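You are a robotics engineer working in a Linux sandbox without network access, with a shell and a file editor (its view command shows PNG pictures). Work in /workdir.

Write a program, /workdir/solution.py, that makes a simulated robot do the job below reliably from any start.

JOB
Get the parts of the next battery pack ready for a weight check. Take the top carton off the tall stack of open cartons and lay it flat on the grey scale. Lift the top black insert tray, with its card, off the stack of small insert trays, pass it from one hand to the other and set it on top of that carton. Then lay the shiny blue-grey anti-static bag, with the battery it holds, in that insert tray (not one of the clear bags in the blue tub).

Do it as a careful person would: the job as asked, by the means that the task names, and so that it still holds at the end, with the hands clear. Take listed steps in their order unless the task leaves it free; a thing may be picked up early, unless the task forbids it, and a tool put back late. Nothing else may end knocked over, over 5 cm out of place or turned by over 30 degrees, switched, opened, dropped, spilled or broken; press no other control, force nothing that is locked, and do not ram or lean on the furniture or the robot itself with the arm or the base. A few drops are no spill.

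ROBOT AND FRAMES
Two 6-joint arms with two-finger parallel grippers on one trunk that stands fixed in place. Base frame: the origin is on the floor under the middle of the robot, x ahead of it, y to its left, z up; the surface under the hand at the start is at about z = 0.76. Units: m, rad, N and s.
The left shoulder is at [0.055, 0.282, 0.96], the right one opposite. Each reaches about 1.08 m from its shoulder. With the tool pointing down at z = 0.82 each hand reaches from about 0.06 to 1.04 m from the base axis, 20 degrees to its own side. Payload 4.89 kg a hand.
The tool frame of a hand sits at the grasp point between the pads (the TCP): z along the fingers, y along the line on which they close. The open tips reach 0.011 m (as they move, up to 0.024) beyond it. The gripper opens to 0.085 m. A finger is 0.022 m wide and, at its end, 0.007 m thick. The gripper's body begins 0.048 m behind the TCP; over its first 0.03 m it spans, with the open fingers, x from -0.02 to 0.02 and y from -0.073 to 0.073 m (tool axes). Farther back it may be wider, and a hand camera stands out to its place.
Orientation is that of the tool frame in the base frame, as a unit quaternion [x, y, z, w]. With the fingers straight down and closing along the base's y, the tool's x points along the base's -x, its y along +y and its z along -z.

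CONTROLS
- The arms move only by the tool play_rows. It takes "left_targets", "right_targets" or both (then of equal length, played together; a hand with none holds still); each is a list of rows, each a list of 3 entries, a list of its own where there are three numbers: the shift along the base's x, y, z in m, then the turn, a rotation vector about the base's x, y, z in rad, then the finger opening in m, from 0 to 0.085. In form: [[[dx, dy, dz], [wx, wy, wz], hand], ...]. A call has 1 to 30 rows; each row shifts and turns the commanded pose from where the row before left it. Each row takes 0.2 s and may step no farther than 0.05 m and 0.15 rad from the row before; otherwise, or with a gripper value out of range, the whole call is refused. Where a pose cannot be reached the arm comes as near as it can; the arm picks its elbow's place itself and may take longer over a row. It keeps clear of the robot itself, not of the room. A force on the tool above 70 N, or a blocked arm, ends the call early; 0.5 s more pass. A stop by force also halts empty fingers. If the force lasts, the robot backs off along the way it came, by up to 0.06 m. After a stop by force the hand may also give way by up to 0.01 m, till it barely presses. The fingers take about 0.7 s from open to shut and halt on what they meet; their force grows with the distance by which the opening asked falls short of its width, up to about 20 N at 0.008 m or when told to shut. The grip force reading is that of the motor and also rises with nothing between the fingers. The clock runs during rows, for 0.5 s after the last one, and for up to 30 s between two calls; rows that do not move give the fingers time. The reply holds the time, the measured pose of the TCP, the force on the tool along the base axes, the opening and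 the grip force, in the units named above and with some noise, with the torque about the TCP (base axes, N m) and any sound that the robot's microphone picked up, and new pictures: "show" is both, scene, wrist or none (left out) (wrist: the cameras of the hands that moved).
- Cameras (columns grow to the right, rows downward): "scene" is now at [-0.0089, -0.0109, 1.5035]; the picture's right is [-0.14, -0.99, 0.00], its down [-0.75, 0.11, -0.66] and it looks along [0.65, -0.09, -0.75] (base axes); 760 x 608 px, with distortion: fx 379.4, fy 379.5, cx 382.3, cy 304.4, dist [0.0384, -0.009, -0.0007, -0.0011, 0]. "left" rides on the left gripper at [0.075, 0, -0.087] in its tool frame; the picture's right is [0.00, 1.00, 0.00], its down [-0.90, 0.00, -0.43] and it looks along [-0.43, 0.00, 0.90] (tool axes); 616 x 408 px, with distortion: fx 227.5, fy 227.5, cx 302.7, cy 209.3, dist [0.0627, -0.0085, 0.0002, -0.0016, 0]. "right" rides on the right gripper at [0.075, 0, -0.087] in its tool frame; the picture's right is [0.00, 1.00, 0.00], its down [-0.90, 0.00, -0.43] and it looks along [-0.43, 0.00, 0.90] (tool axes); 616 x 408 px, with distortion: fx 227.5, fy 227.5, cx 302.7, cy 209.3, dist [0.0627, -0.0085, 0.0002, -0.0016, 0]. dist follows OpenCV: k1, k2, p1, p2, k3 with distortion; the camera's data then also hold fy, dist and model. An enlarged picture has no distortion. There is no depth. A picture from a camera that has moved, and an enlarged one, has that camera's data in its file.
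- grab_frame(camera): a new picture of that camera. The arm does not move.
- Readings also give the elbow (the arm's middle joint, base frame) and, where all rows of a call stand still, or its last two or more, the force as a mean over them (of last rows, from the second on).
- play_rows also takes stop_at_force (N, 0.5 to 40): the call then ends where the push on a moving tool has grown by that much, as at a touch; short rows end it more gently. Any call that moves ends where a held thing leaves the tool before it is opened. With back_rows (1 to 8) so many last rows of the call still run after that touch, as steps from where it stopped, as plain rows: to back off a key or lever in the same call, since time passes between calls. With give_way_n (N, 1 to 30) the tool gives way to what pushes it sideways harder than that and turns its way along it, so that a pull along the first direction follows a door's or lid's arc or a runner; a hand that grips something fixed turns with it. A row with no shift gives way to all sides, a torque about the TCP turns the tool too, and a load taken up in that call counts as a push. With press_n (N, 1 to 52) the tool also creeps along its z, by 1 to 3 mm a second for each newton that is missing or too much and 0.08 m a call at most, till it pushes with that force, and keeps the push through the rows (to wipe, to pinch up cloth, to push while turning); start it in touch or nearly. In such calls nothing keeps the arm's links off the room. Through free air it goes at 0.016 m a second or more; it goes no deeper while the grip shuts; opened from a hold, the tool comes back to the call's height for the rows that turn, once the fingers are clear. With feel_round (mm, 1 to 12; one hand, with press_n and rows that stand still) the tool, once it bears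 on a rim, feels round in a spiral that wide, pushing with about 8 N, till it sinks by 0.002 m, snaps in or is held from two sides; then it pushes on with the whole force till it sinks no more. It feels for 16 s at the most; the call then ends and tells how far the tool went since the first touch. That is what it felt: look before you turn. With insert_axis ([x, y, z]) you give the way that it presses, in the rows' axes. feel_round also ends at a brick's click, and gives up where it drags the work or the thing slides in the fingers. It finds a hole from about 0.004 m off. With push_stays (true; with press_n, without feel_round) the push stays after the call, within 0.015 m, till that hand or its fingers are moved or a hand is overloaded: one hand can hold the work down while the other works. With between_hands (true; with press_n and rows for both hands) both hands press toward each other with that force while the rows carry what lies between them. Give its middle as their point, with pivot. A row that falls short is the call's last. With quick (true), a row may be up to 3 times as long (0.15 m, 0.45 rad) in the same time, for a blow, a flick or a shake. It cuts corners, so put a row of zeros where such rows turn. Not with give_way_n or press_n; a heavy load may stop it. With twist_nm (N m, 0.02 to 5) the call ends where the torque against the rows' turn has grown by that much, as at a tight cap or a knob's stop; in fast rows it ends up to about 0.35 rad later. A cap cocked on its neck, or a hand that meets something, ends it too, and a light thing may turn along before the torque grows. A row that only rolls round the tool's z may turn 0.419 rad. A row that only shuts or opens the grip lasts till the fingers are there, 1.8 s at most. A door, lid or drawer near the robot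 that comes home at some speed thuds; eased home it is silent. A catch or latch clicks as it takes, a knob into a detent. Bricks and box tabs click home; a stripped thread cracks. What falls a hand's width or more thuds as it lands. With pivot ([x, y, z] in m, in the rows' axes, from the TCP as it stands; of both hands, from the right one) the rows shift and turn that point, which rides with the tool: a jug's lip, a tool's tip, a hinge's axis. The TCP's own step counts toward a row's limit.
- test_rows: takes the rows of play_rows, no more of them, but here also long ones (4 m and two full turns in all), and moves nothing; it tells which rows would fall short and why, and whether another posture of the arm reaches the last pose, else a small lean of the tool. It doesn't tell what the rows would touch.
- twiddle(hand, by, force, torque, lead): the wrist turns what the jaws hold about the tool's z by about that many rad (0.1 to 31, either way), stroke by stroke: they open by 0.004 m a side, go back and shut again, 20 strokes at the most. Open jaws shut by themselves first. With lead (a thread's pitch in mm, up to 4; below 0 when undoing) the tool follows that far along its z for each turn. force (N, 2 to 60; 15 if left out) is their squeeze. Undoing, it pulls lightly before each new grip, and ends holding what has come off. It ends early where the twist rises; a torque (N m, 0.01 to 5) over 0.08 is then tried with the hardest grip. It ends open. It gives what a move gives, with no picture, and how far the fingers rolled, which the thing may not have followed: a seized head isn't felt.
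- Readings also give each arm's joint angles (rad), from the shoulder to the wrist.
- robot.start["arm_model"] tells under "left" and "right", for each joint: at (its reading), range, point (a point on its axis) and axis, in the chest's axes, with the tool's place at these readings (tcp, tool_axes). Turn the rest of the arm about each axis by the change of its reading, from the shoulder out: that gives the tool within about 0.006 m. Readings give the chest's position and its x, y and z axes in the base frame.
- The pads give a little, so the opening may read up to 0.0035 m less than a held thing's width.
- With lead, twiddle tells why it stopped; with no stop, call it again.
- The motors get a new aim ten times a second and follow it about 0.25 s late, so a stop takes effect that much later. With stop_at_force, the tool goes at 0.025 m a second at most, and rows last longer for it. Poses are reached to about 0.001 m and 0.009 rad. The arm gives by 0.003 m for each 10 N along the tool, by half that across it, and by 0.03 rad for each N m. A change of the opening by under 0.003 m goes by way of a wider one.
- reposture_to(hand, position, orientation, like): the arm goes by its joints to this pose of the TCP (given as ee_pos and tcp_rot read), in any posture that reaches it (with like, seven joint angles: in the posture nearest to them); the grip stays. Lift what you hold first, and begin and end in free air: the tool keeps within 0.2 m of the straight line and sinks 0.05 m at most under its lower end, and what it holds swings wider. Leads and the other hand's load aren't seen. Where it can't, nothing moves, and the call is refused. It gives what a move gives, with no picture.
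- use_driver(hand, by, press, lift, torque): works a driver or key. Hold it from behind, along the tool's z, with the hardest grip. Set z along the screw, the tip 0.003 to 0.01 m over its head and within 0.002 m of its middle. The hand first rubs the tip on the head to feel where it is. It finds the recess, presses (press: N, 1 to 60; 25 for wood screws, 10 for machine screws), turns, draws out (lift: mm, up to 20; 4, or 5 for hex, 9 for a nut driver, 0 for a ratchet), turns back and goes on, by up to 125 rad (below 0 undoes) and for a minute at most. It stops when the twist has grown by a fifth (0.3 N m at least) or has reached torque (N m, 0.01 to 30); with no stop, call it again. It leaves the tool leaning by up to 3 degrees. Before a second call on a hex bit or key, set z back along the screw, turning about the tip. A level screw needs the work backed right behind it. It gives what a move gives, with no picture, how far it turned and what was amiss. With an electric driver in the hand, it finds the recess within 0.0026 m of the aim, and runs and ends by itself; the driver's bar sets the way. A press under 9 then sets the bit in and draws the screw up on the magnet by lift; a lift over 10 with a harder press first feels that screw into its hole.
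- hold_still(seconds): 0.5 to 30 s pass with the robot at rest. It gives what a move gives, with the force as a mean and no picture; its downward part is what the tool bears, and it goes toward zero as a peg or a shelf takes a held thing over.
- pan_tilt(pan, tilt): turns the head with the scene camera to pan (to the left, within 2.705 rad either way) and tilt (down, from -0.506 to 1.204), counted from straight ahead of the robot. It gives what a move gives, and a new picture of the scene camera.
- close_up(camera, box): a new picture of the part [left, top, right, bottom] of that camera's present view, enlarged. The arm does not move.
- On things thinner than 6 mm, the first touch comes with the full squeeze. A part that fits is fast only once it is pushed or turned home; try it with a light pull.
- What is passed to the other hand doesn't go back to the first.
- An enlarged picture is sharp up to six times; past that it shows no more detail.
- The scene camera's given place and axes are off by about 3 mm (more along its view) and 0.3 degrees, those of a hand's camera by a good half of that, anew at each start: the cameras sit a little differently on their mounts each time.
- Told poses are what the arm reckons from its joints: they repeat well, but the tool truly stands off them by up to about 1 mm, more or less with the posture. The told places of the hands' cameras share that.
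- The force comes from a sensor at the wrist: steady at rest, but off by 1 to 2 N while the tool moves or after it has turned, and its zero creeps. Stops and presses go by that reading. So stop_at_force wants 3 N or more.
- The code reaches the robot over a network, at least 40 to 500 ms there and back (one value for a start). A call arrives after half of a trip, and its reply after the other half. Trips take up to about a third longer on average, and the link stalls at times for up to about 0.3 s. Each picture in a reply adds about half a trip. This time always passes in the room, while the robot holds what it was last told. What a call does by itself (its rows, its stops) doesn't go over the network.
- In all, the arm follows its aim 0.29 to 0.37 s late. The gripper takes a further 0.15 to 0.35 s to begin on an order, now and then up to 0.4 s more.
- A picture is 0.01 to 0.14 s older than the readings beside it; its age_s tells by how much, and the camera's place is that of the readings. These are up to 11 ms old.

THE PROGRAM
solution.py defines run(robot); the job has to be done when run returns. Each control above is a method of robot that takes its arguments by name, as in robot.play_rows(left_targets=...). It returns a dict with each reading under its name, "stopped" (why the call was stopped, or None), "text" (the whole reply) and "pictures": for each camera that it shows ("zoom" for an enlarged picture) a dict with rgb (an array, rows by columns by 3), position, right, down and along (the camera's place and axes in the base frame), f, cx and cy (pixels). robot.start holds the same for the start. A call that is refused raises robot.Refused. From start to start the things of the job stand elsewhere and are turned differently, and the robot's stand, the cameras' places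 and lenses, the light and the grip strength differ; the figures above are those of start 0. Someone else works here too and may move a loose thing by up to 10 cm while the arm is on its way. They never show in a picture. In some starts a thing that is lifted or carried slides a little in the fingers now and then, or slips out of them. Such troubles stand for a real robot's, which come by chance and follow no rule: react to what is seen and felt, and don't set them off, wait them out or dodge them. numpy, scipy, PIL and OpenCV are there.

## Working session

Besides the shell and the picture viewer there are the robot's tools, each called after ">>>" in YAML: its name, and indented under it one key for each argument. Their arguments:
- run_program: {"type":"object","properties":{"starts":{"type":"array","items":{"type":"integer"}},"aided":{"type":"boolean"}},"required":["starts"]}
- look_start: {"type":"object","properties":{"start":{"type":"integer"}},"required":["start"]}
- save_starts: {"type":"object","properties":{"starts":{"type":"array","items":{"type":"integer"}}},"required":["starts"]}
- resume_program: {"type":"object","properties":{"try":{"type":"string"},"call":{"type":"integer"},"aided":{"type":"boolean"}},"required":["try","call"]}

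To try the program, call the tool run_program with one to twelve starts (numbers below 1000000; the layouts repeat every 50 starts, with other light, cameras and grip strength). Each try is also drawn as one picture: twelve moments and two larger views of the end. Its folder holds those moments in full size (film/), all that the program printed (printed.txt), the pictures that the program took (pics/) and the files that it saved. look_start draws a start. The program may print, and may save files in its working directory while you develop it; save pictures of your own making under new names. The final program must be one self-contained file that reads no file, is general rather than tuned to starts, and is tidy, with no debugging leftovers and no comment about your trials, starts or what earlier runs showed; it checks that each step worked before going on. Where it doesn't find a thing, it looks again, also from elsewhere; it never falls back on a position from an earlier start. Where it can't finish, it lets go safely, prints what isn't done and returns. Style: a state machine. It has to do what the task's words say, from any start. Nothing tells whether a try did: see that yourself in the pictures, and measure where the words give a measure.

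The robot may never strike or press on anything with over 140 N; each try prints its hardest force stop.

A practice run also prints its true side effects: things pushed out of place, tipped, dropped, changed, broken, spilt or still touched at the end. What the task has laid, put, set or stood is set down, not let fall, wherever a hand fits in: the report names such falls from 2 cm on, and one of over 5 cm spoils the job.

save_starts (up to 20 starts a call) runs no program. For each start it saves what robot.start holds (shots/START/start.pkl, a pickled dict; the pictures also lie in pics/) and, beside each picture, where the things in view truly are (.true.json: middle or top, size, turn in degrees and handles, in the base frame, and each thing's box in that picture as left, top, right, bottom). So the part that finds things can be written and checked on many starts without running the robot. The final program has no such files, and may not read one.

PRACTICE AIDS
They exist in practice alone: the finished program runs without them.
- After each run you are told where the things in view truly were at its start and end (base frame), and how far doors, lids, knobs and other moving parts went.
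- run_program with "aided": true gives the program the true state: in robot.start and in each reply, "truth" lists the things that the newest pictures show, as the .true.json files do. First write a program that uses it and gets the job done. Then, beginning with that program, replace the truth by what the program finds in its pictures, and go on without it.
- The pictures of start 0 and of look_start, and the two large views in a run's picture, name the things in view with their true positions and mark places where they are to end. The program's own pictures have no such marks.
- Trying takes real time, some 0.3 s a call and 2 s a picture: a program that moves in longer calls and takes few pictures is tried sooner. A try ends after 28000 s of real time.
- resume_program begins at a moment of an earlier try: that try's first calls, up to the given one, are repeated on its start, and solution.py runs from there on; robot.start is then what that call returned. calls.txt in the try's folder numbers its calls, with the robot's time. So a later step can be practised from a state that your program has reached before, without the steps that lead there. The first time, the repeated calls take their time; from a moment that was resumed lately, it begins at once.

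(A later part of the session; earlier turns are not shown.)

View /workdir/v/m.png

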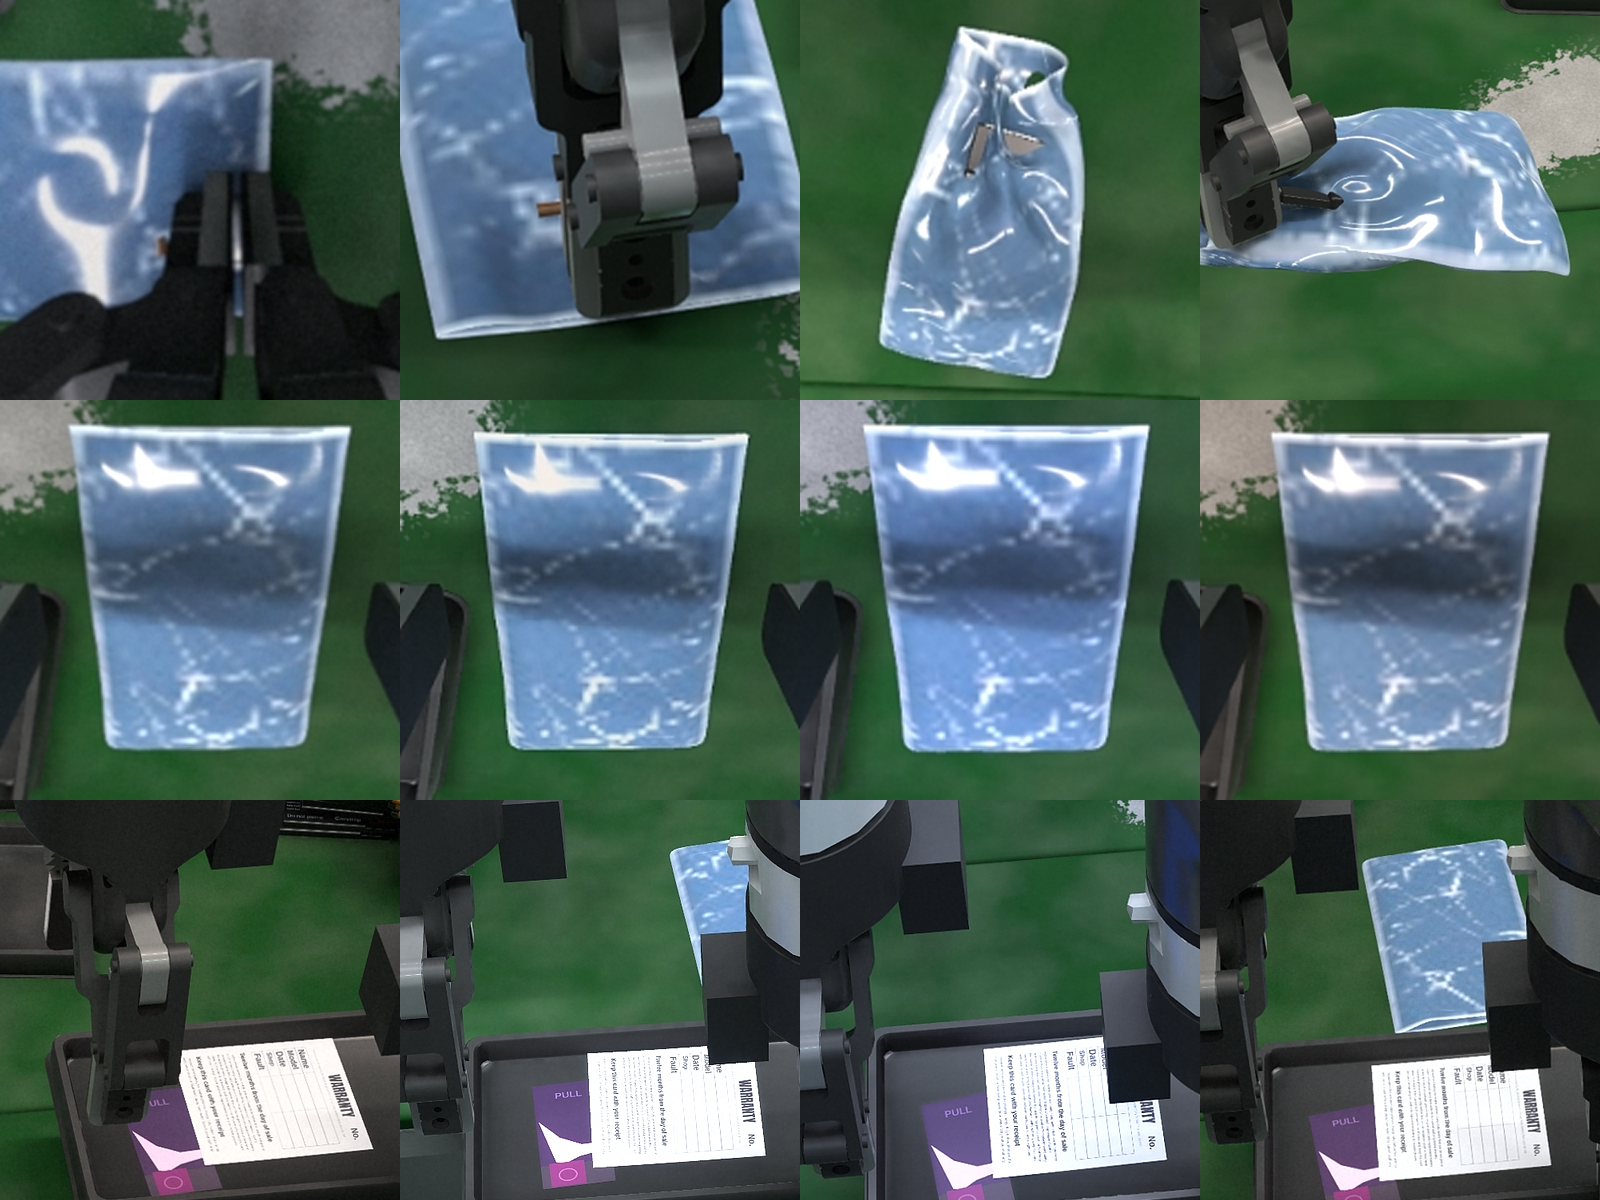

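```bash
cd /workdir; ls; ls src runs; cat src/a_head.py src/b_arm.py
```

```text
bagtab.py
dev.py
e1.py
e2.py
e3.py
e4.py
e5.py
e6.py
e7.py
lib.py
mont.py
pics
pk.py
runs
shots
solution.py
src
start0
tab.py
v
runs:
003_start0
004_start0
005_start0
006_start0
007_start1
007_start2
008_start21
008_start26
008_start28
009_start21
009_start26
009_start28
010_start21
010_start28
011_start21
011_start28
012_start0
012_start16
013_start1
013_start2
013_start3
013_start4
013_start5
013_start6
013_start7
013_start8
014_start16
014_start21
014_start26
014_start28
014_start29
015_start10
015_start11
015_start20
015_start22
015_start8
016_start11
016_start16
016_start20
016_start22
016_start29
017_start11
017_start16
017_start20
017_start22
017_start29
018_start11
018_start16
018_start20
018_start22
018_start29

src:
a_head.py
b_arm.py
d_plan.py
proto.py
spy.py
x1.py
x2.py
x3.py
"""Gets the parts of a battery pack ready for a weight check.

The left hand takes the top carton by its overhanging end and lays it on the
scale. The right hand pinches the rim of the top insert tray and passes it to
the left hand, which sets it on the carton. The bag is then clamped across its
battery and laid in that tray. Every state checks its own result and names the
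state that follows.
"""
import cv2
import numpy as np
from scipy.spatial.transform import Rotation

HANDS = ("left", "right")
UP = np.array([0.0, 0.0, 1.0])
BENCH = 0.76
WIDE = 0.085

# Length, width and height of the things (m).
CARTON = (0.198, 0.109, 0.0204)
SCALE = (0.160, 0.170, 0.018)
TRAY = (0.187, 0.100, 0.0135)
CARD = (0.072, 0.064)
BAG = (0.125, 0.075, 0.004)

TARE_BUTTON = np.array([0.052, -0.062, 0.0])   # in the scale's frame
TRAY_RIM = 0.0455                              # from the tray's middle to that of a long rim
TRAY_DEPTH = 0.011                             # from the rim down to the tray's floor
HAND_CAMERA = np.array([0.075, 0.0, -0.087])   # in the tool's frame


# ------------------------------------------------------------------ geometry

def wrap(angle):
    return (angle + np.pi) % (2 * np.pi) - np.pi


def heading(angle):
    return np.array([np.cos(angle), np.sin(angle), 0.0])


def turn(rotvec):
    return Rotation.from_rotvec(rotvec).as_matrix()


class Pose:
    """A place and three axes. A thing's pose is the middle of its top face, x along its length."""

    def __init__(self, p, R=None):
        self.p = np.array(p, float)
        self.R = np.eye(3) if R is None else np.array(R, float)

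    @staticmethod
    def flat(x, y, z, yaw):
        return Pose([x, y, z], turn(yaw * UP))

    @property
    def yaw(self):
        return float(np.arctan2(self.R[1, 0], self.R[0, 0]))

    @property
    def tilt(self):
        return float(np.arccos(np.clip(self.R[2, 2], -1, 1)))

    def at(self, local):
        return np.asarray(local, float) @ self.R.T + self.p

    def local(self, points):
        return (np.asarray(points, float) - self.p) @ self.R

    def shifted(self, by):
        return Pose(self.p + by, self.R)

    def at_height(self, z):
        return Pose([self.p[0], self.p[1], z], self.R)

    def turned(self, rotvec, about=None):
        about = self.p if about is None else about
        R = turn(rotvec)
        return Pose(about + R @ (self.p - about), R @ self.R)

    def inverse(self):
        return Pose(-self.p @ self.R, self.R.T)

    def __mul__(self, other):
        return Pose(self.at(other.p), self.R @ other.R)

    def step_to(self, other):
        return other.p - self.p, Rotation.from_matrix(other.R @ self.R.T).as_rotvec()

    def apart(self, other):
        return float(np.linalg.norm((self.p - other.p)[:2]))


def tool(p, fingers, closing):
    """The tool's pose with its fingers and its line of closing along the given directions."""
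    z = np.asarray(fingers, float) / np.linalg.norm(fingers)
    y = closing - z * (closing @ z)
    y = y / np.linalg.norm(y)
    return Pose(p, np.column_stack([np.cross(y, z), y, z]))


def tip_reach(opening):
    """How far the fingertips stand beyond the TCP."""
    return float(np.interp(opening, [0.0, 0.02, 0.04, 0.06, 0.075, WIDE],
                           [0.0245, 0.0244, 0.0228, 0.0193, 0.0149, 0.0113]))


def box_distance(points, length, width, radius=0.0):
    """Signed distance of points from a rounded rectangle about the origin."""
    d = np.abs(np.asarray(points)[..., :2]) - [length / 2 - radius, width / 2 - radius]
    return np.linalg.norm(np.maximum(d, 0), axis=-1) + np.minimum(d.max(axis=-1), 0) - radius


def between(start, goal, count):
    shift, rotvec = start.step_to(goal)
    return [Pose(start.p + s * shift, turn(s * rotvec) @ start.R) for s in np.linspace(0, 1, count + 1)[1:]]


# ---------------------------------------------------------------------- arms

class Setback(Exception):
    """A step did not work and has to be tried anew."""


class Dropped(Setback):
    """What a hand held has left its fingers."""


class Arm:
    """Inverse kinematics of one arm, with the lengths taken from the robot's own model."""

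    def __init__(self, hand, model, chest):
        points, axis = np.array(model["point"]), np.array(model["axis"][1])
        links = np.diff(points[[0, 3, 4, 5, 6]], axis=0)
        sideways = links @ axis
        self.side = 1 if hand == "left" else -1
        self.base = chest + points[0]
        self.offset = sideways.sum()
        self.upper, self.fore = np.linalg.norm(links - np.outer(sideways, axis), axis=1)[:2]
        self.wrist = float(abs(links[3] @ model["axis"][5]))
        self.tool = float(abs((np.array(model["tcp"]) - points[5]) @ model["axis"][6]))
        self.limits = np.array(model["range"])

    def outward(self, point):
        d = point - self.base
        return heading(np.arctan2(d[1], d[0]))

    def solve(self, pose, flip=1, spare=0.008):
        """Joint angles and the places of the wrist's two ends, or None out of reach.

        With flip -1 the wrist is turned over, which keeps it above a hand that points outward.
        """
        z = pose.R[:, 2]
        centre = pose.p - self.tool * z
        w = centre - self.base
        if np.hypot(w[0], w[1]) < abs(self.offset) + 0.03:
            return None
        radial = np.sqrt(w[0] ** 2 + w[1] ** 2 - self.offset ** 2)
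        pan = np.arctan2(w[1], w[0]) - np.arctan2(self.offset, radial)
        out, across = heading(pan), heading(pan + np.pi / 2)
        pitch = np.arctan2(-flip * z @ out, -flip * z[2])
        link = np.cos(pitch) * out - np.sin(pitch) * UP
        r, v = radial - self.wrist * np.cos(pitch), w[2] + self.wrist * np.sin(pitch)
        if not 0.15 < np.hypot(r, v) < self.upper + self.fore - spare:
            return None
        elbow = np.arccos((r * r + v * v - self.upper ** 2 - self.fore ** 2) / (2 * self.upper * self.fore))
        lift = np.arctan2(r, v) - np.arctan2(self.fore * np.sin(elbow), self.upper + self.fore * np.cos(elbow))
        joints = np.array([
            -self.side * pan, lift, 0.0, elbow, wrap(lift + elbow - pitch - 1.8) + 1.8,
            np.arctan2(flip * np.hypot(z @ out, z[2]), -self.side * z @ across),
            -self.side * np.arctan2(np.cross(-link, pose.R[:, 0]) @ z, -link @ pose.R[:, 0])])
        room = np.delete(np.minimum(joints - self.limits[:, 0], self.limits[:, 1] - joints), 2)
        if room.min() < 0.06:
            return None
        return joints, np.array([centre, centre - self.wrist * link - self.offset * across])

    def follows(self, poses, flip=1, spare=0.008):
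        """Whether the arm goes through the poses in one posture."""
        before = None
        for pose in poses[:1] + [q for a, b in zip(poses, poses[1:]) for q in between(a, b, 6)]:
            solved = self.solve(pose, flip, spare)
            if solved is None or (before is not None and np.abs(solved[0] - before).max() > 1.2):
                return False
            before = solved[0]
        return True


class Body:
    """Moves the hands to poses and keeps track of what they were last told."""

    def __init__(self, robot):
        self.robot = robot
        self.reading = robot.start
        chest = np.array(robot.start["chest position"])
        self.arm = {h: Arm(h, robot.start["arm_model"][h], chest) for h in HANDS}
        self.pose = {h: self.measured(h) for h in HANDS}
        self.opening = {h: float(np.clip(self.width(h), 0, WIDE)) for h in HANDS}

    def measured(self, hand):
        return Pose(self.reading[hand + "_ee_pos"], Rotation.from_quat(self.reading[hand + "_tcp_rot"]).as_matrix())

    def width(self, hand):
        return self.reading[hand + "_grip_width"]

    def squeeze(self, hand):
        return self.reading[hand + "_grip_force"]

    def flip(self, hand):
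        return 1 if self.reading[hand + "_joint angles"][5] > 0 else -1

    def play(self, hand, steps, **options):
        """Plays (pose, opening) steps, one a row; gives the reason for a stop, if there was one."""
        for first in range(0, len(steps), 30):
            rows = []
            for pose, opening in steps[first:first + 30]:
                shift, rotvec = self.pose[hand].step_to(pose)
                rows.append([shift.tolist(), rotvec.tolist(), float(opening)])
                self.pose[hand], self.opening[hand] = pose, opening
            self.reading = self.robot.play_rows(**{hand + "_targets": rows}, **options)
            stopped = self.reading["stopped"]
            shift, rotvec = self.pose[hand].step_to(self.measured(hand))
            if not stopped and (np.linalg.norm(shift) > 0.015 or np.linalg.norm(rotvec) > 0.1):
                stopped = "the hand fell short of its pose"
            if stopped:
                self.reading = self.robot.hold_still(seconds=0.5)
                self.pose = {h: self.measured(h) for h in HANDS}
                return stopped
        return None

    def move(self, hand, *goals, opening=None, step=0.04, wait=0):
        """Goes through the goals on straight lines, easing in and out of each."""
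        opening = self.opening[hand] if opening is None else opening
        poses, start = [], self.pose[hand]
        for goal in goals:
            shift, rotvec = start.step_to(goal)
            size = max(np.linalg.norm(shift) / step, np.linalg.norm(rotvec) / min(0.14, 5 * step))
            if size > 1e-3:
                count = int(np.ceil(size)) + (2 if size > 1 else 0)
                speeds = np.minimum(1.0, np.minimum(np.arange(1, count + 1), np.arange(count, 0, -1)) / 3)
                for s in np.cumsum(speeds) / speeds.sum():
                    poses.append(Pose(start.p + s * shift, turn(s * rotvec) @ start.R))
            start = goal
        poses += [start] * wait
        stopped = self.play(hand, [(pose, opening) for pose in poses])
        if stopped:
            raise (Dropped if "left the tool" in stopped else Setback)(stopped)

    def can_go(self, hand, *goals):
        """Whether the robot reckons that the hand gets through the goals without meeting its body."""
        steps = [a.step_to(b) for a, b in zip((self.pose[hand],) + goals, goals)]
        rows = [[shift.tolist(), rotvec.tolist(), self.opening[hand]] for shift, rotvec in steps]
        return "fall short" not in self.robot.test_rows(**{hand + "_targets": rows})["text"]

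    def grip(self, hand, opening):
        self.move(hand, opening=opening, wait=3)
        return self.width(hand)

    def touch_down(self, hand, depth):
        """Lowers the hand till it touches; gives the fingertips' height there, or None."""
        poses = between(self.pose[hand], self.pose[hand].shifted(-depth * UP), min(30, int(depth / 0.0008)))
        stopped = self.play(hand, [(pose, self.opening[hand]) for pose in poses], stop_at_force=3)
        return self.pose[hand].at([0, 0, tip_reach(self.opening[hand])])[2] if stopped else None

    def travel(self, hand, goal, flip=1, opening=None, clear=1.02):
        """Takes an empty hand to the goal by way of a clear height, in the given posture."""
        arm, start = self.arm[hand], self.pose[hand]
        if arm.solve(goal, flip) is None:
            raise Setback("a pose is out of the %s hand's reach" % hand)
        way = [self.raised(hand, start, clear, self.flip(hand)), self.raised(hand, goal, clear, flip), goal]
        if flip == self.flip(hand) and arm.follows(way, flip, spare=0.002):
            self.move(hand, *way, opening=opening, step=0.045)
            return
        self.move(hand, way[0], opening=opening)
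        self.reading = self.robot.reposture_to(
            hand=hand, position=way[1].p.tolist(), orientation=Rotation.from_matrix(way[1].R).as_quat().tolist(),
            like=arm.solve(way[1], flip)[0].tolist())
        self.reading = self.robot.hold_still(seconds=0.5)
        self.pose[hand] = self.measured(hand)
        if self.pose[hand].apart(way[1]) > 0.02:
            raise Setback("the %s arm did not change its posture" % hand)
        self.move(hand, goal, opening=opening, wait=1)

    def raised(self, hand, pose, height, flip):
        """The pose lifted to the height, or as near to it as the arm reaches."""
        for z in np.arange(height, pose.p[2], -0.02):
            if self.arm[hand].solve(pose.at_height(z), flip) is not None:
                return pose.at_height(z)
        return pose

    def park(self, hand):
        """Takes a hand to its own side, out of the head's view of the bench."""
        side = self.arm[hand].side
        place = tool([0.40, 0.58 * side, 1.10], -UP, heading(np.pi / 2))
        if self.pose[hand].apart(place) > 0.02 or self.flip(hand) < 0:
            self.travel(hand, place, clear=1.10)
```

```bash
cd /workdir; cat src/d_plan.py src/proto.py src/spy.py
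```

```text
# ------------------------------------------------------------------ planning

CARTON_BITE = 0.022      # how far the fingers reach over the carton's corner
CARTON_SLOPE = 0.26      # the carton's slope as it first meets the scale
RIM_SPOT = 0.060         # from the middle of a long rim to where a hand pinches it
BAG_TURN = 0.35          # the bag with its battery is to be turned by no more than this
SKEWS = (0.5, 0.7, 0.85, 0.95, 1.05)   # angles between the carton's length and the hand that holds it


def carton_grip(skew):
    """The level hand that holds the near left corner by the carton's thickness, in the carton's frame."""
    fingers = heading(-skew)
    corner = np.array([-CARTON[0], CARTON[1], -CARTON[2]]) / 2
    inward = 0.011 * (1 - skew / (np.pi / 4)) * np.cross(fingers, UP)
    return tool(corner + inward + (CARTON_BITE - tip_reach(CARTON[2])) * fingers, fingers, -UP)


def carton_seat(scale, yaw, grip):
    """The carton's most central pose on the scale that leaves the button free and the lower finger room."""
    along, across = np.meshgrid(np.arange(-0.046, 0.03, 0.002), np.arange(-0.046, 0.047, 0.002))
    level = Pose.flat(*scale.p + CARTON[2] * UP, yaw)
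    shifts = np.column_stack([along.ravel(), across.ravel(), np.zeros(along.size)])
    button = level.local(scale.at(TARE_BUTTON)) - shifts
    fits = box_distance(button - [0.018, 0, 0], CARTON[0] + 0.036, CARTON[1]) > 0.017
    for side in (-0.011, 0.0, 0.011) if grip else ():
        finger = scale.local(level.at(shifts + grip.at([side, 0, tip_reach(CARTON[2])])))
        fits &= box_distance(finger, SCALE[0], SCALE[1], 0.016) > 0
    if not fits.any():
        return None
    shifts = shifts[fits]
    return Pose(level.at(shifts[np.linalg.norm(shifts, axis=1).argmin()]), level.R)


def carton_release(scale, seat, grip):
    """The hand's poses as the sloping carton meets the scale, and as its held corner has sunk on to it."""
    level = seat * grip
    ahead, hinge = level.R[:, 2], np.cross(UP, level.R[:, 2])
    xs, ys = np.meshgrid(np.linspace(-0.5, 0.6, 45) * CARTON[0], np.linspace(-0.5, 0.5, 23) * CARTON[1])
    under = seat.at(np.column_stack([xs.ravel(), ys.ravel(), np.full(xs.size, -CARTON[2])]))
    borne = under[box_distance(scale.local(under), SCALE[0], SCALE[1], 0.016) < 0]
    edge = borne[(borne @ ahead).argmax()]
    dip = ((under - edge) @ ahead).max() * np.sin(CARTON_SLOPE)
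    sloped = level.turned(CARTON_SLOPE * hinge, edge).shifted((0.002 + max(0.0, dip - SCALE[2])) * UP)
    opened = sloped.shifted(0.5 * (tip_reach(CARTON[2]) - tip_reach(WIDE)) * sloped.R[:, 2])
    lip = opened.at([0, WIDE / 2, tip_reach(WIDE) - 0.015])
    return sloped, opened.turned(0.23 * hinge, lip).shifted((scale.p[2] - 0.003 - lip[2]) * UP)


def carton_plans(arm, scale, stack, bag_yaw, grips):
    """Ways to lay the carton on the scale as (grip, seat, sloped hand, lowered hand), the best first."""
    plans = []
    for grip in grips:
        for turned in np.radians(np.arange(-100, 41, 4)):
            seat = carton_seat(scale, bag_yaw + turned, grip)
            if seat is None:
                continue
            sloped, lowered = carton_release(scale, seat, grip)
            solved = arm.solve(sloped, -1, 0.02)
            if solved is None or not arm.follows([sloped.shifted(0.06 * UP), sloped, lowered], -1):
                continue
            wrist = solved[1]
            cramped = wrist[:, 0].min() < 0.10 or np.linalg.norm((wrist - arm.base)[:, :2], axis=1).min() < 0.19
            if cramped or box_distance(stack.local(wrist), CARTON[0], CARTON[1]).min() < 0.09:
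                continue
            cost = (seat.apart(scale) + 0.05 * max(0.0, abs(turned) - BAG_TURN) + 0.005 * abs(turned)
                    + 0.1 * max(0.0, 0.25 - wrist[:, 0].min()))
            plans.append((cost, grip, seat, sloped, lowered))
    return [plan[1:] for plan in sorted(plans, key=lambda plan: plan[0])]


def rim_grip(tray, along, side, lean=0.0, depth=TRAY_DEPTH - 0.0015):
    """The hand that pinches a long rim of the tray, with its camera toward the nearer end."""
    end = np.sign(along) * tray.R[:, 0]
    fingers = -np.cos(lean) * tray.R[:, 2] - np.sin(lean) * end
    tips = tray.at([along, side * TRAY_RIM, 0.011 * np.sin(lean) - depth])
    return tool(tips - tip_reach(0.0) * fingers, fingers, np.cross(fingers, end))


def view_from_above(arm, thing, height, offset):
    """A pose that puts the hand's camera over a thing, offset along the thing's x; None out of reach."""
    upright = tool([0, 0, 0], -UP, -heading(thing.yaw + np.pi / 2))
    camera = thing.p + offset * heading(thing.yaw) + height * UP
    out = arm.outward(thing.p)
    for lean in np.arange(0, 0.61, 0.1):
        R = turn(lean * np.cross(out, UP)) @ upright.R
        pose = Pose(camera - 0.1 * lean * out - R @ HAND_CAMERA, R)
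        if arm.solve(pose, spare=0.015) is not None:
            return pose
    return None


import pickle, builtins
def log(*a):
    with open('log.txt','a') as f: builtins.print(*a,file=f)
class Spy:
    def __init__(s,r):
        s.r=r;s.start=r.start;s.Refused=r.Refused;s.n=0;s.T={};s.note(r.start);s.tag='';s.k=0
    def note(s,rep):
        new={}
        for t in rep.get('truth') or []:
            k={'battery carton':'carton','check scale':'scale','insert tray':'tray','front filled anti-static bag':'bag'}.get(t['name'])
            if k and k not in new:new[k]=t
        for k,t in new.items():
            d=lambda t:(t['centre'],t.get('yaw'),t.get('tilt'))
            if k not in s.T or d(s.T[k])!=d(t):log('      ',k,*d(t))
            s.T[k]=t
    def __getattr__(s,name):
        def call(**kw):
            rep=getattr(s.r,name)(**kw);s.n+=1
            if name in('play_rows','reposture_to'):
                h=kw.get('hand') or ('left' if 'left_targets' in kw else 'right')
                log(s.n,rep['clock'],h[0],rep[h+'_ee_pos'],'F',rep[h+'_wrist_force'],'w',rep[h+'_grip_width'],rep[h+'_grip_force'],'STOP '+rep['stopped'] if rep['stopped'] else '')
            if name=='test_rows':log({k:v for k,v in rep.items() if k not in('pictures','truth')})
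            s.note(rep)
            for c,p in (rep.get('pictures') or {}).items():
                q=dict(p);q['png']=cv2.imencode('.png',q.pop('rgb'))[1]
                s.k+=1
                pickle.dump(dict(pic=q,truth=rep.get('truth'),rep={k:v for k,v in rep.items() if k not in('pictures','truth','text')},cam=kw.get('camera',c)),open('%02d_%s_%s.pkl'%(s.k,s.tag,c),'wb'))
            return rep
        return call
    def pose(s,k):
        t=s.T[k]
        if k=='bag':
            c=np.array(t['corners']);e=max([c[0]-c[3]+c[1]-c[2],c[0]-c[1]+c[3]-c[2]],key=np.linalg.norm);e=e*np.sign(e[0])
            return Pose.flat(*c.mean(0)[:2],.764,np.arctan2(e[1],e[0]))
        return Pose.flat(*t['centre'][:2],t['centre'][2]+t['size'][2]/2,np.radians(t['yaw']+(90 if k=='carton' else 0)))
def run(robot):
    r=Spy(robot);b=Body(r)
    def pic(cam,tag):
        r.tag=tag;return r.grab_frame(camera=cam)['pictures'][cam]
    def zoom(P,half,tag):
        r.tag=tag;d=P-sc['position'];z=d@sc['along'];u=sc['cx']+sc['f']*(d@sc['right'])/z;v=sc['cy']+sc['f']*(d@sc['down'])/z
        a=half*sc['f']/z;r.close_up(camera='scene',box=[int(u-a),int(v-.8*a),int(u+a),int(v+.8*a)])
    def stage(f):
        for i in range(3):
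            try:log('==',f.__name__);f();return True
            except Setback as e:
                log('SETBACK',e);pic('scene','drop')
                if f.__name__=='carton' and r.T['carton']['centre'][2]<.9:return False
    def carton():
        c=r.pose('carton');arm=b.arm['left']
        look=(c*carton_grip(0)).turned(.5*c.R[:,1]).shifted(-.06*c.R[:,0]+.10*UP)
        b.travel('left',look,flip=-1,opening=WIDE);pic('left','cartonlook')
        c=r.pose('carton');by=r.pose('bag').yaw
        grips=[g for g in map(carton_grip,SKEWS) if arm.follows([look,c*g,(c*g).turned(-.12*UP)],-1)]
        def choose(s,grips,via):
            for n,(g,seat,low,end) in enumerate(carton_plans(arm,s,c,by,grips)[:30]):
                if b.can_go('left',*via(g),low.shifted(.05*UP),low,end,end.shifted(-.035*(seat*g).R[:,2])):
                    log('seat',n,np.degrees(seat.yaw).round(),np.degrees(np.arccos(g.R[0,2])).round(),seat.p.round(3),s.local(seat.p).round(3),arm.solve(low,-1)[1].round(2).tolist());return g,seat,low,end
                log('no',arm.solve(low,-1)[1].round(2).tolist())
            raise Setback('no plan')
        away=.02*UP-.17*c.R[:,1]-.07*c.R[:,0]
        grip=choose(r.pose('scale'),grips,lambda g:[c*g,(c*g).shifted(away)])[0]
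        g=(c*grip).shifted(.001*UP)
        b.move('left',g.shifted(-.05*c.R[:,0]+.02*c.R[:,1]));pic('left','cartonside')
        b.grip('left',.045)
        b.move('left',g,step=.015);b.grip('left',0);pic('left','cartongrip')
        b.move('left',g.shifted(.02*UP),step=.01)
        b.move('left',g.shifted(away),step=.03);pic('left','cartonheld')
        for k in range(3):
            s=r.pose('scale');_,seat,low,end=choose(s,[grip],lambda g:[])
            b.move('left',low.shifted(.06*UP),step=.03);pic('left','scalehover')
            if r.pose('scale').apart(s)<.003:break
        zoom(s.p,.22,'scalehover')
        b.move('left',low,step=.012)
        b.play('left',[(low.shifted(low.R[:,2]*.5*(tip_reach(.02)-tip_reach(w))),w) for w in np.linspace(.028,WIDE,8)])
        b.move('left',end,step=.008);pic('left','cartondown')
        back=end.shifted(-.035*(seat*grip).R[:,2])
        b.move('left',back,step=.012);b.move('left',back.shifted(.10*UP));pic('left','cartonlaid')
        b.move('left',tool([.48,.15,1.1],[.6,-.4,-.6],-UP))
        b.park('left');zoom(s.p,.2,'cartononscale')
    def tray():
        t=r.pose('tray')
        if np.sin(t.yaw)>0:t=t.turned(np.pi*UP)
        b.travel('right',view_from_above(b.arm['right'],t,.2,.05),opening=WIDE,clear=.97);pic('right','traylook')
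        g=rim_grip(t,RIM_SPOT,-1)
        b.move('right',g.shifted(.04*UP),opening=.024);b.move('right',g.shifted(.006*UP),step=.012)
        log('touch',b.touch_down('right',.016))
        b.move('right',b.pose['right'].shifted(.0015*UP));b.grip('right',0);pic('right','traygrip')
        g=b.pose['right'];held=g.inverse()*t
        b.move('right',g.shifted(.016*UP),step=.008)
        s=r.pose('scale');H=max([Pose.flat(x,y,.80,-np.pi/2) for x in(.42,.55) for y in(-.25,-.02)],key=s.apart)
        b.move('right',(H*held.inverse()).at_height(g.p[2]+.016),H*held.inverse(),step=.025);pic('right','trayheld')
        gl=rim_grip(H,-RIM_SPOT,-1)
        b.travel('left',gl.shifted([.03,.03,.07]),opening=WIDE);pic('left','traypass');zoom(H.p,.16,'traypass')
        b.move('left',gl.shifted([0,0,.03]));pic('left','traypass2');pic('right','trayheld2')
        dz=(r.pose('tray').p[2]-H.p[2])*2
        b.grip('left',.026)
        b.move('left',gl.shifted((dz-.001)*UP),step=.008);b.grip('left',0)
        b.grip('right',.026);b.move('right',b.pose['right'].shifted(.03*UP),step=.01);b.move('right',b.pose['right'].shifted([0,-.08,.05]));b.park('right')
        pic('left','trayleft');held=b.pose['left'].inverse()*r.pose('tray')
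        c=r.pose('carton');d=wrap(c.yaw-r.pose('bag').yaw);seat=c.shifted(TRAY[2]*UP).turned((np.clip(d,-BAG_TURN,BAG_TURN)-d)*UP);low=seat*held.inverse()
        b.move('left',b.pose['left'].at_height(low.p[2]+.018),low.shifted(.018*UP),step=.03);pic('left','trayhover')
        b.move('left',low.shifted(.002*UP),step=.008);pic('left','traydown');b.grip('left',.022)
        b.move('left',low.shifted(.05*UP),step=.015);b.park('left');zoom(c.p,.2,'trayoncarton')
    def bag():
        t=r.pose('tray')
        if np.cos(t.yaw)>0:t=t.turned(np.pi*UP)
        b.travel('right',view_from_above(b.arm['right'],t,.2,.05),opening=WIDE,clear=.95);pic('right','traylaid')
        for k in range(3):
            g=r.pose('bag').turned(np.pi*UP)
            b.travel('right',view_from_above(b.arm['right'],g,.18,.05),opening=WIDE,clear=.93);pic('right','baglook')
            G=tool(g.at([.02,0,0]),-UP,-g.R[:,1]).at_height(.772)
            b.move('right',G.shifted(.025*UP));pic('right','bagnear')
            if r.pose('bag').apart(g)<.003:break
        b.move('right',G,step=.008)
        for w in(.074,.066,.056,.046,.032):
            P=G.at_height(BENCH+tip_reach(max(w,.04))-.0015)
            b.play('right',[(b.pose['right'],w)]+[(q,w) for q in between(b.pose['right'],P,2)])
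        pic('right','baggrip')
        if b.width('right')<.035:b.grip('right',WIDE);raise Setback('bag not clamped')
        b.move('right',P.at_height(.86),step=.015)
        low=tool(t.at([.02,0,0]),-UP,-t.R[:,1]).shifted((.0228-TRAY_DEPTH+.003)*UP)
        b.move('right',low.shifted(.07*UP-.08*t.R[:,0]),step=.025);pic('right','baghover')
        b.move('right',low.shifted(.03*UP),low,step=.015);b.grip('right',.06)
        b.move('right',low.shifted(.012*UP),step=.006);b.move('right',low.shifted(.05*UP),opening=.08,step=.01)
        b.move('right',view_from_above(b.arm['right'],t,.2,.05));pic('right','baglaid');b.park('right');zoom(t.p,.2,'done')
    b.park('left');b.park('right');r.tag='survey'
    sc=r.pan_tilt(pan=-.1,tilt=.85)['pictures']['scene']
    for k in('carton','scale','tray'):zoom(r.pose(k).p,.22,k)
    stage(carton) and stage(tray) and stage(bag)
    for h in HANDS:
        try:b.park(h);b.move(h,tool(b.pose[h].p+[0,0,.3],[1,0,.9],heading(np.pi/2)))
        except Exception as e:log(e)
    robot.pan_tilt(pan=2.5,tilt=-.4)
import pickle, builtins
def log(*a):
    with open('log.txt','a') as f: builtins.print(*a,file=f)
class Spy:
    def __init__(s,r):
        s.r=r;s.start=r.start;s.Refused=r.Refused;s.n=0;s.T={};s.note(r.start);s.tag='';s.k=0
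    def note(s,rep):
        new={}
        for t in rep.get('truth') or []:
            k={'battery carton':'carton','check scale':'scale','insert tray':'tray','front filled anti-static bag':'bag'}.get(t['name'])
            if k and k not in new:new[k]=t
        for k,t in new.items():
            d=lambda t:(t['centre'],t.get('yaw'),t.get('tilt'))
            if k not in s.T or d(s.T[k])!=d(t):log('      ',k,*d(t))
            s.T[k]=t
    def __getattr__(s,name):
        def call(**kw):
            rep=getattr(s.r,name)(**kw);s.n+=1
            if name in('play_rows','reposture_to'):
                h=kw.get('hand') or ('left' if 'left_targets' in kw else 'right')
                log(s.n,rep['clock'],h[0],rep[h+'_ee_pos'],'F',rep[h+'_wrist_force'],'w',rep[h+'_grip_width'],rep[h+'_grip_force'],'STOP '+rep['stopped'] if rep['stopped'] else '')
            if name=='test_rows':log({k:v for k,v in rep.items() if k not in('pictures','truth')})
            s.note(rep)
            for c,p in (rep.get('pictures') or {}).items():
                q=dict(p);q['png']=cv2.imencode('.png',q.pop('rgb'))[1]
                s.k+=1
                pickle.dump(dict(pic=q,truth=rep.get('truth'),rep={k:v for k,v in rep.items() if k not in('pictures','truth','text')},cam=kw.get('camera',c)),open('%02d_%s_%s.pkl'%(s.k,s.tag,c),'wb'))
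            return rep
        return call
    def pose(s,k):
        t=s.T[k]
        if k=='bag':
            c=np.array(t['corners']);e=max([c[0]-c[3]+c[1]-c[2],c[0]-c[1]+c[3]-c[2]],key=np.linalg.norm);e=e*np.sign(e[0])
            return Pose.flat(*c.mean(0)[:2],.764,np.arctan2(e[1],e[0]))
        return Pose.flat(*t['centre'][:2],t['centre'][2]+t['size'][2]/2,np.radians(t['yaw']+(90 if k=='carton' else 0)))
```

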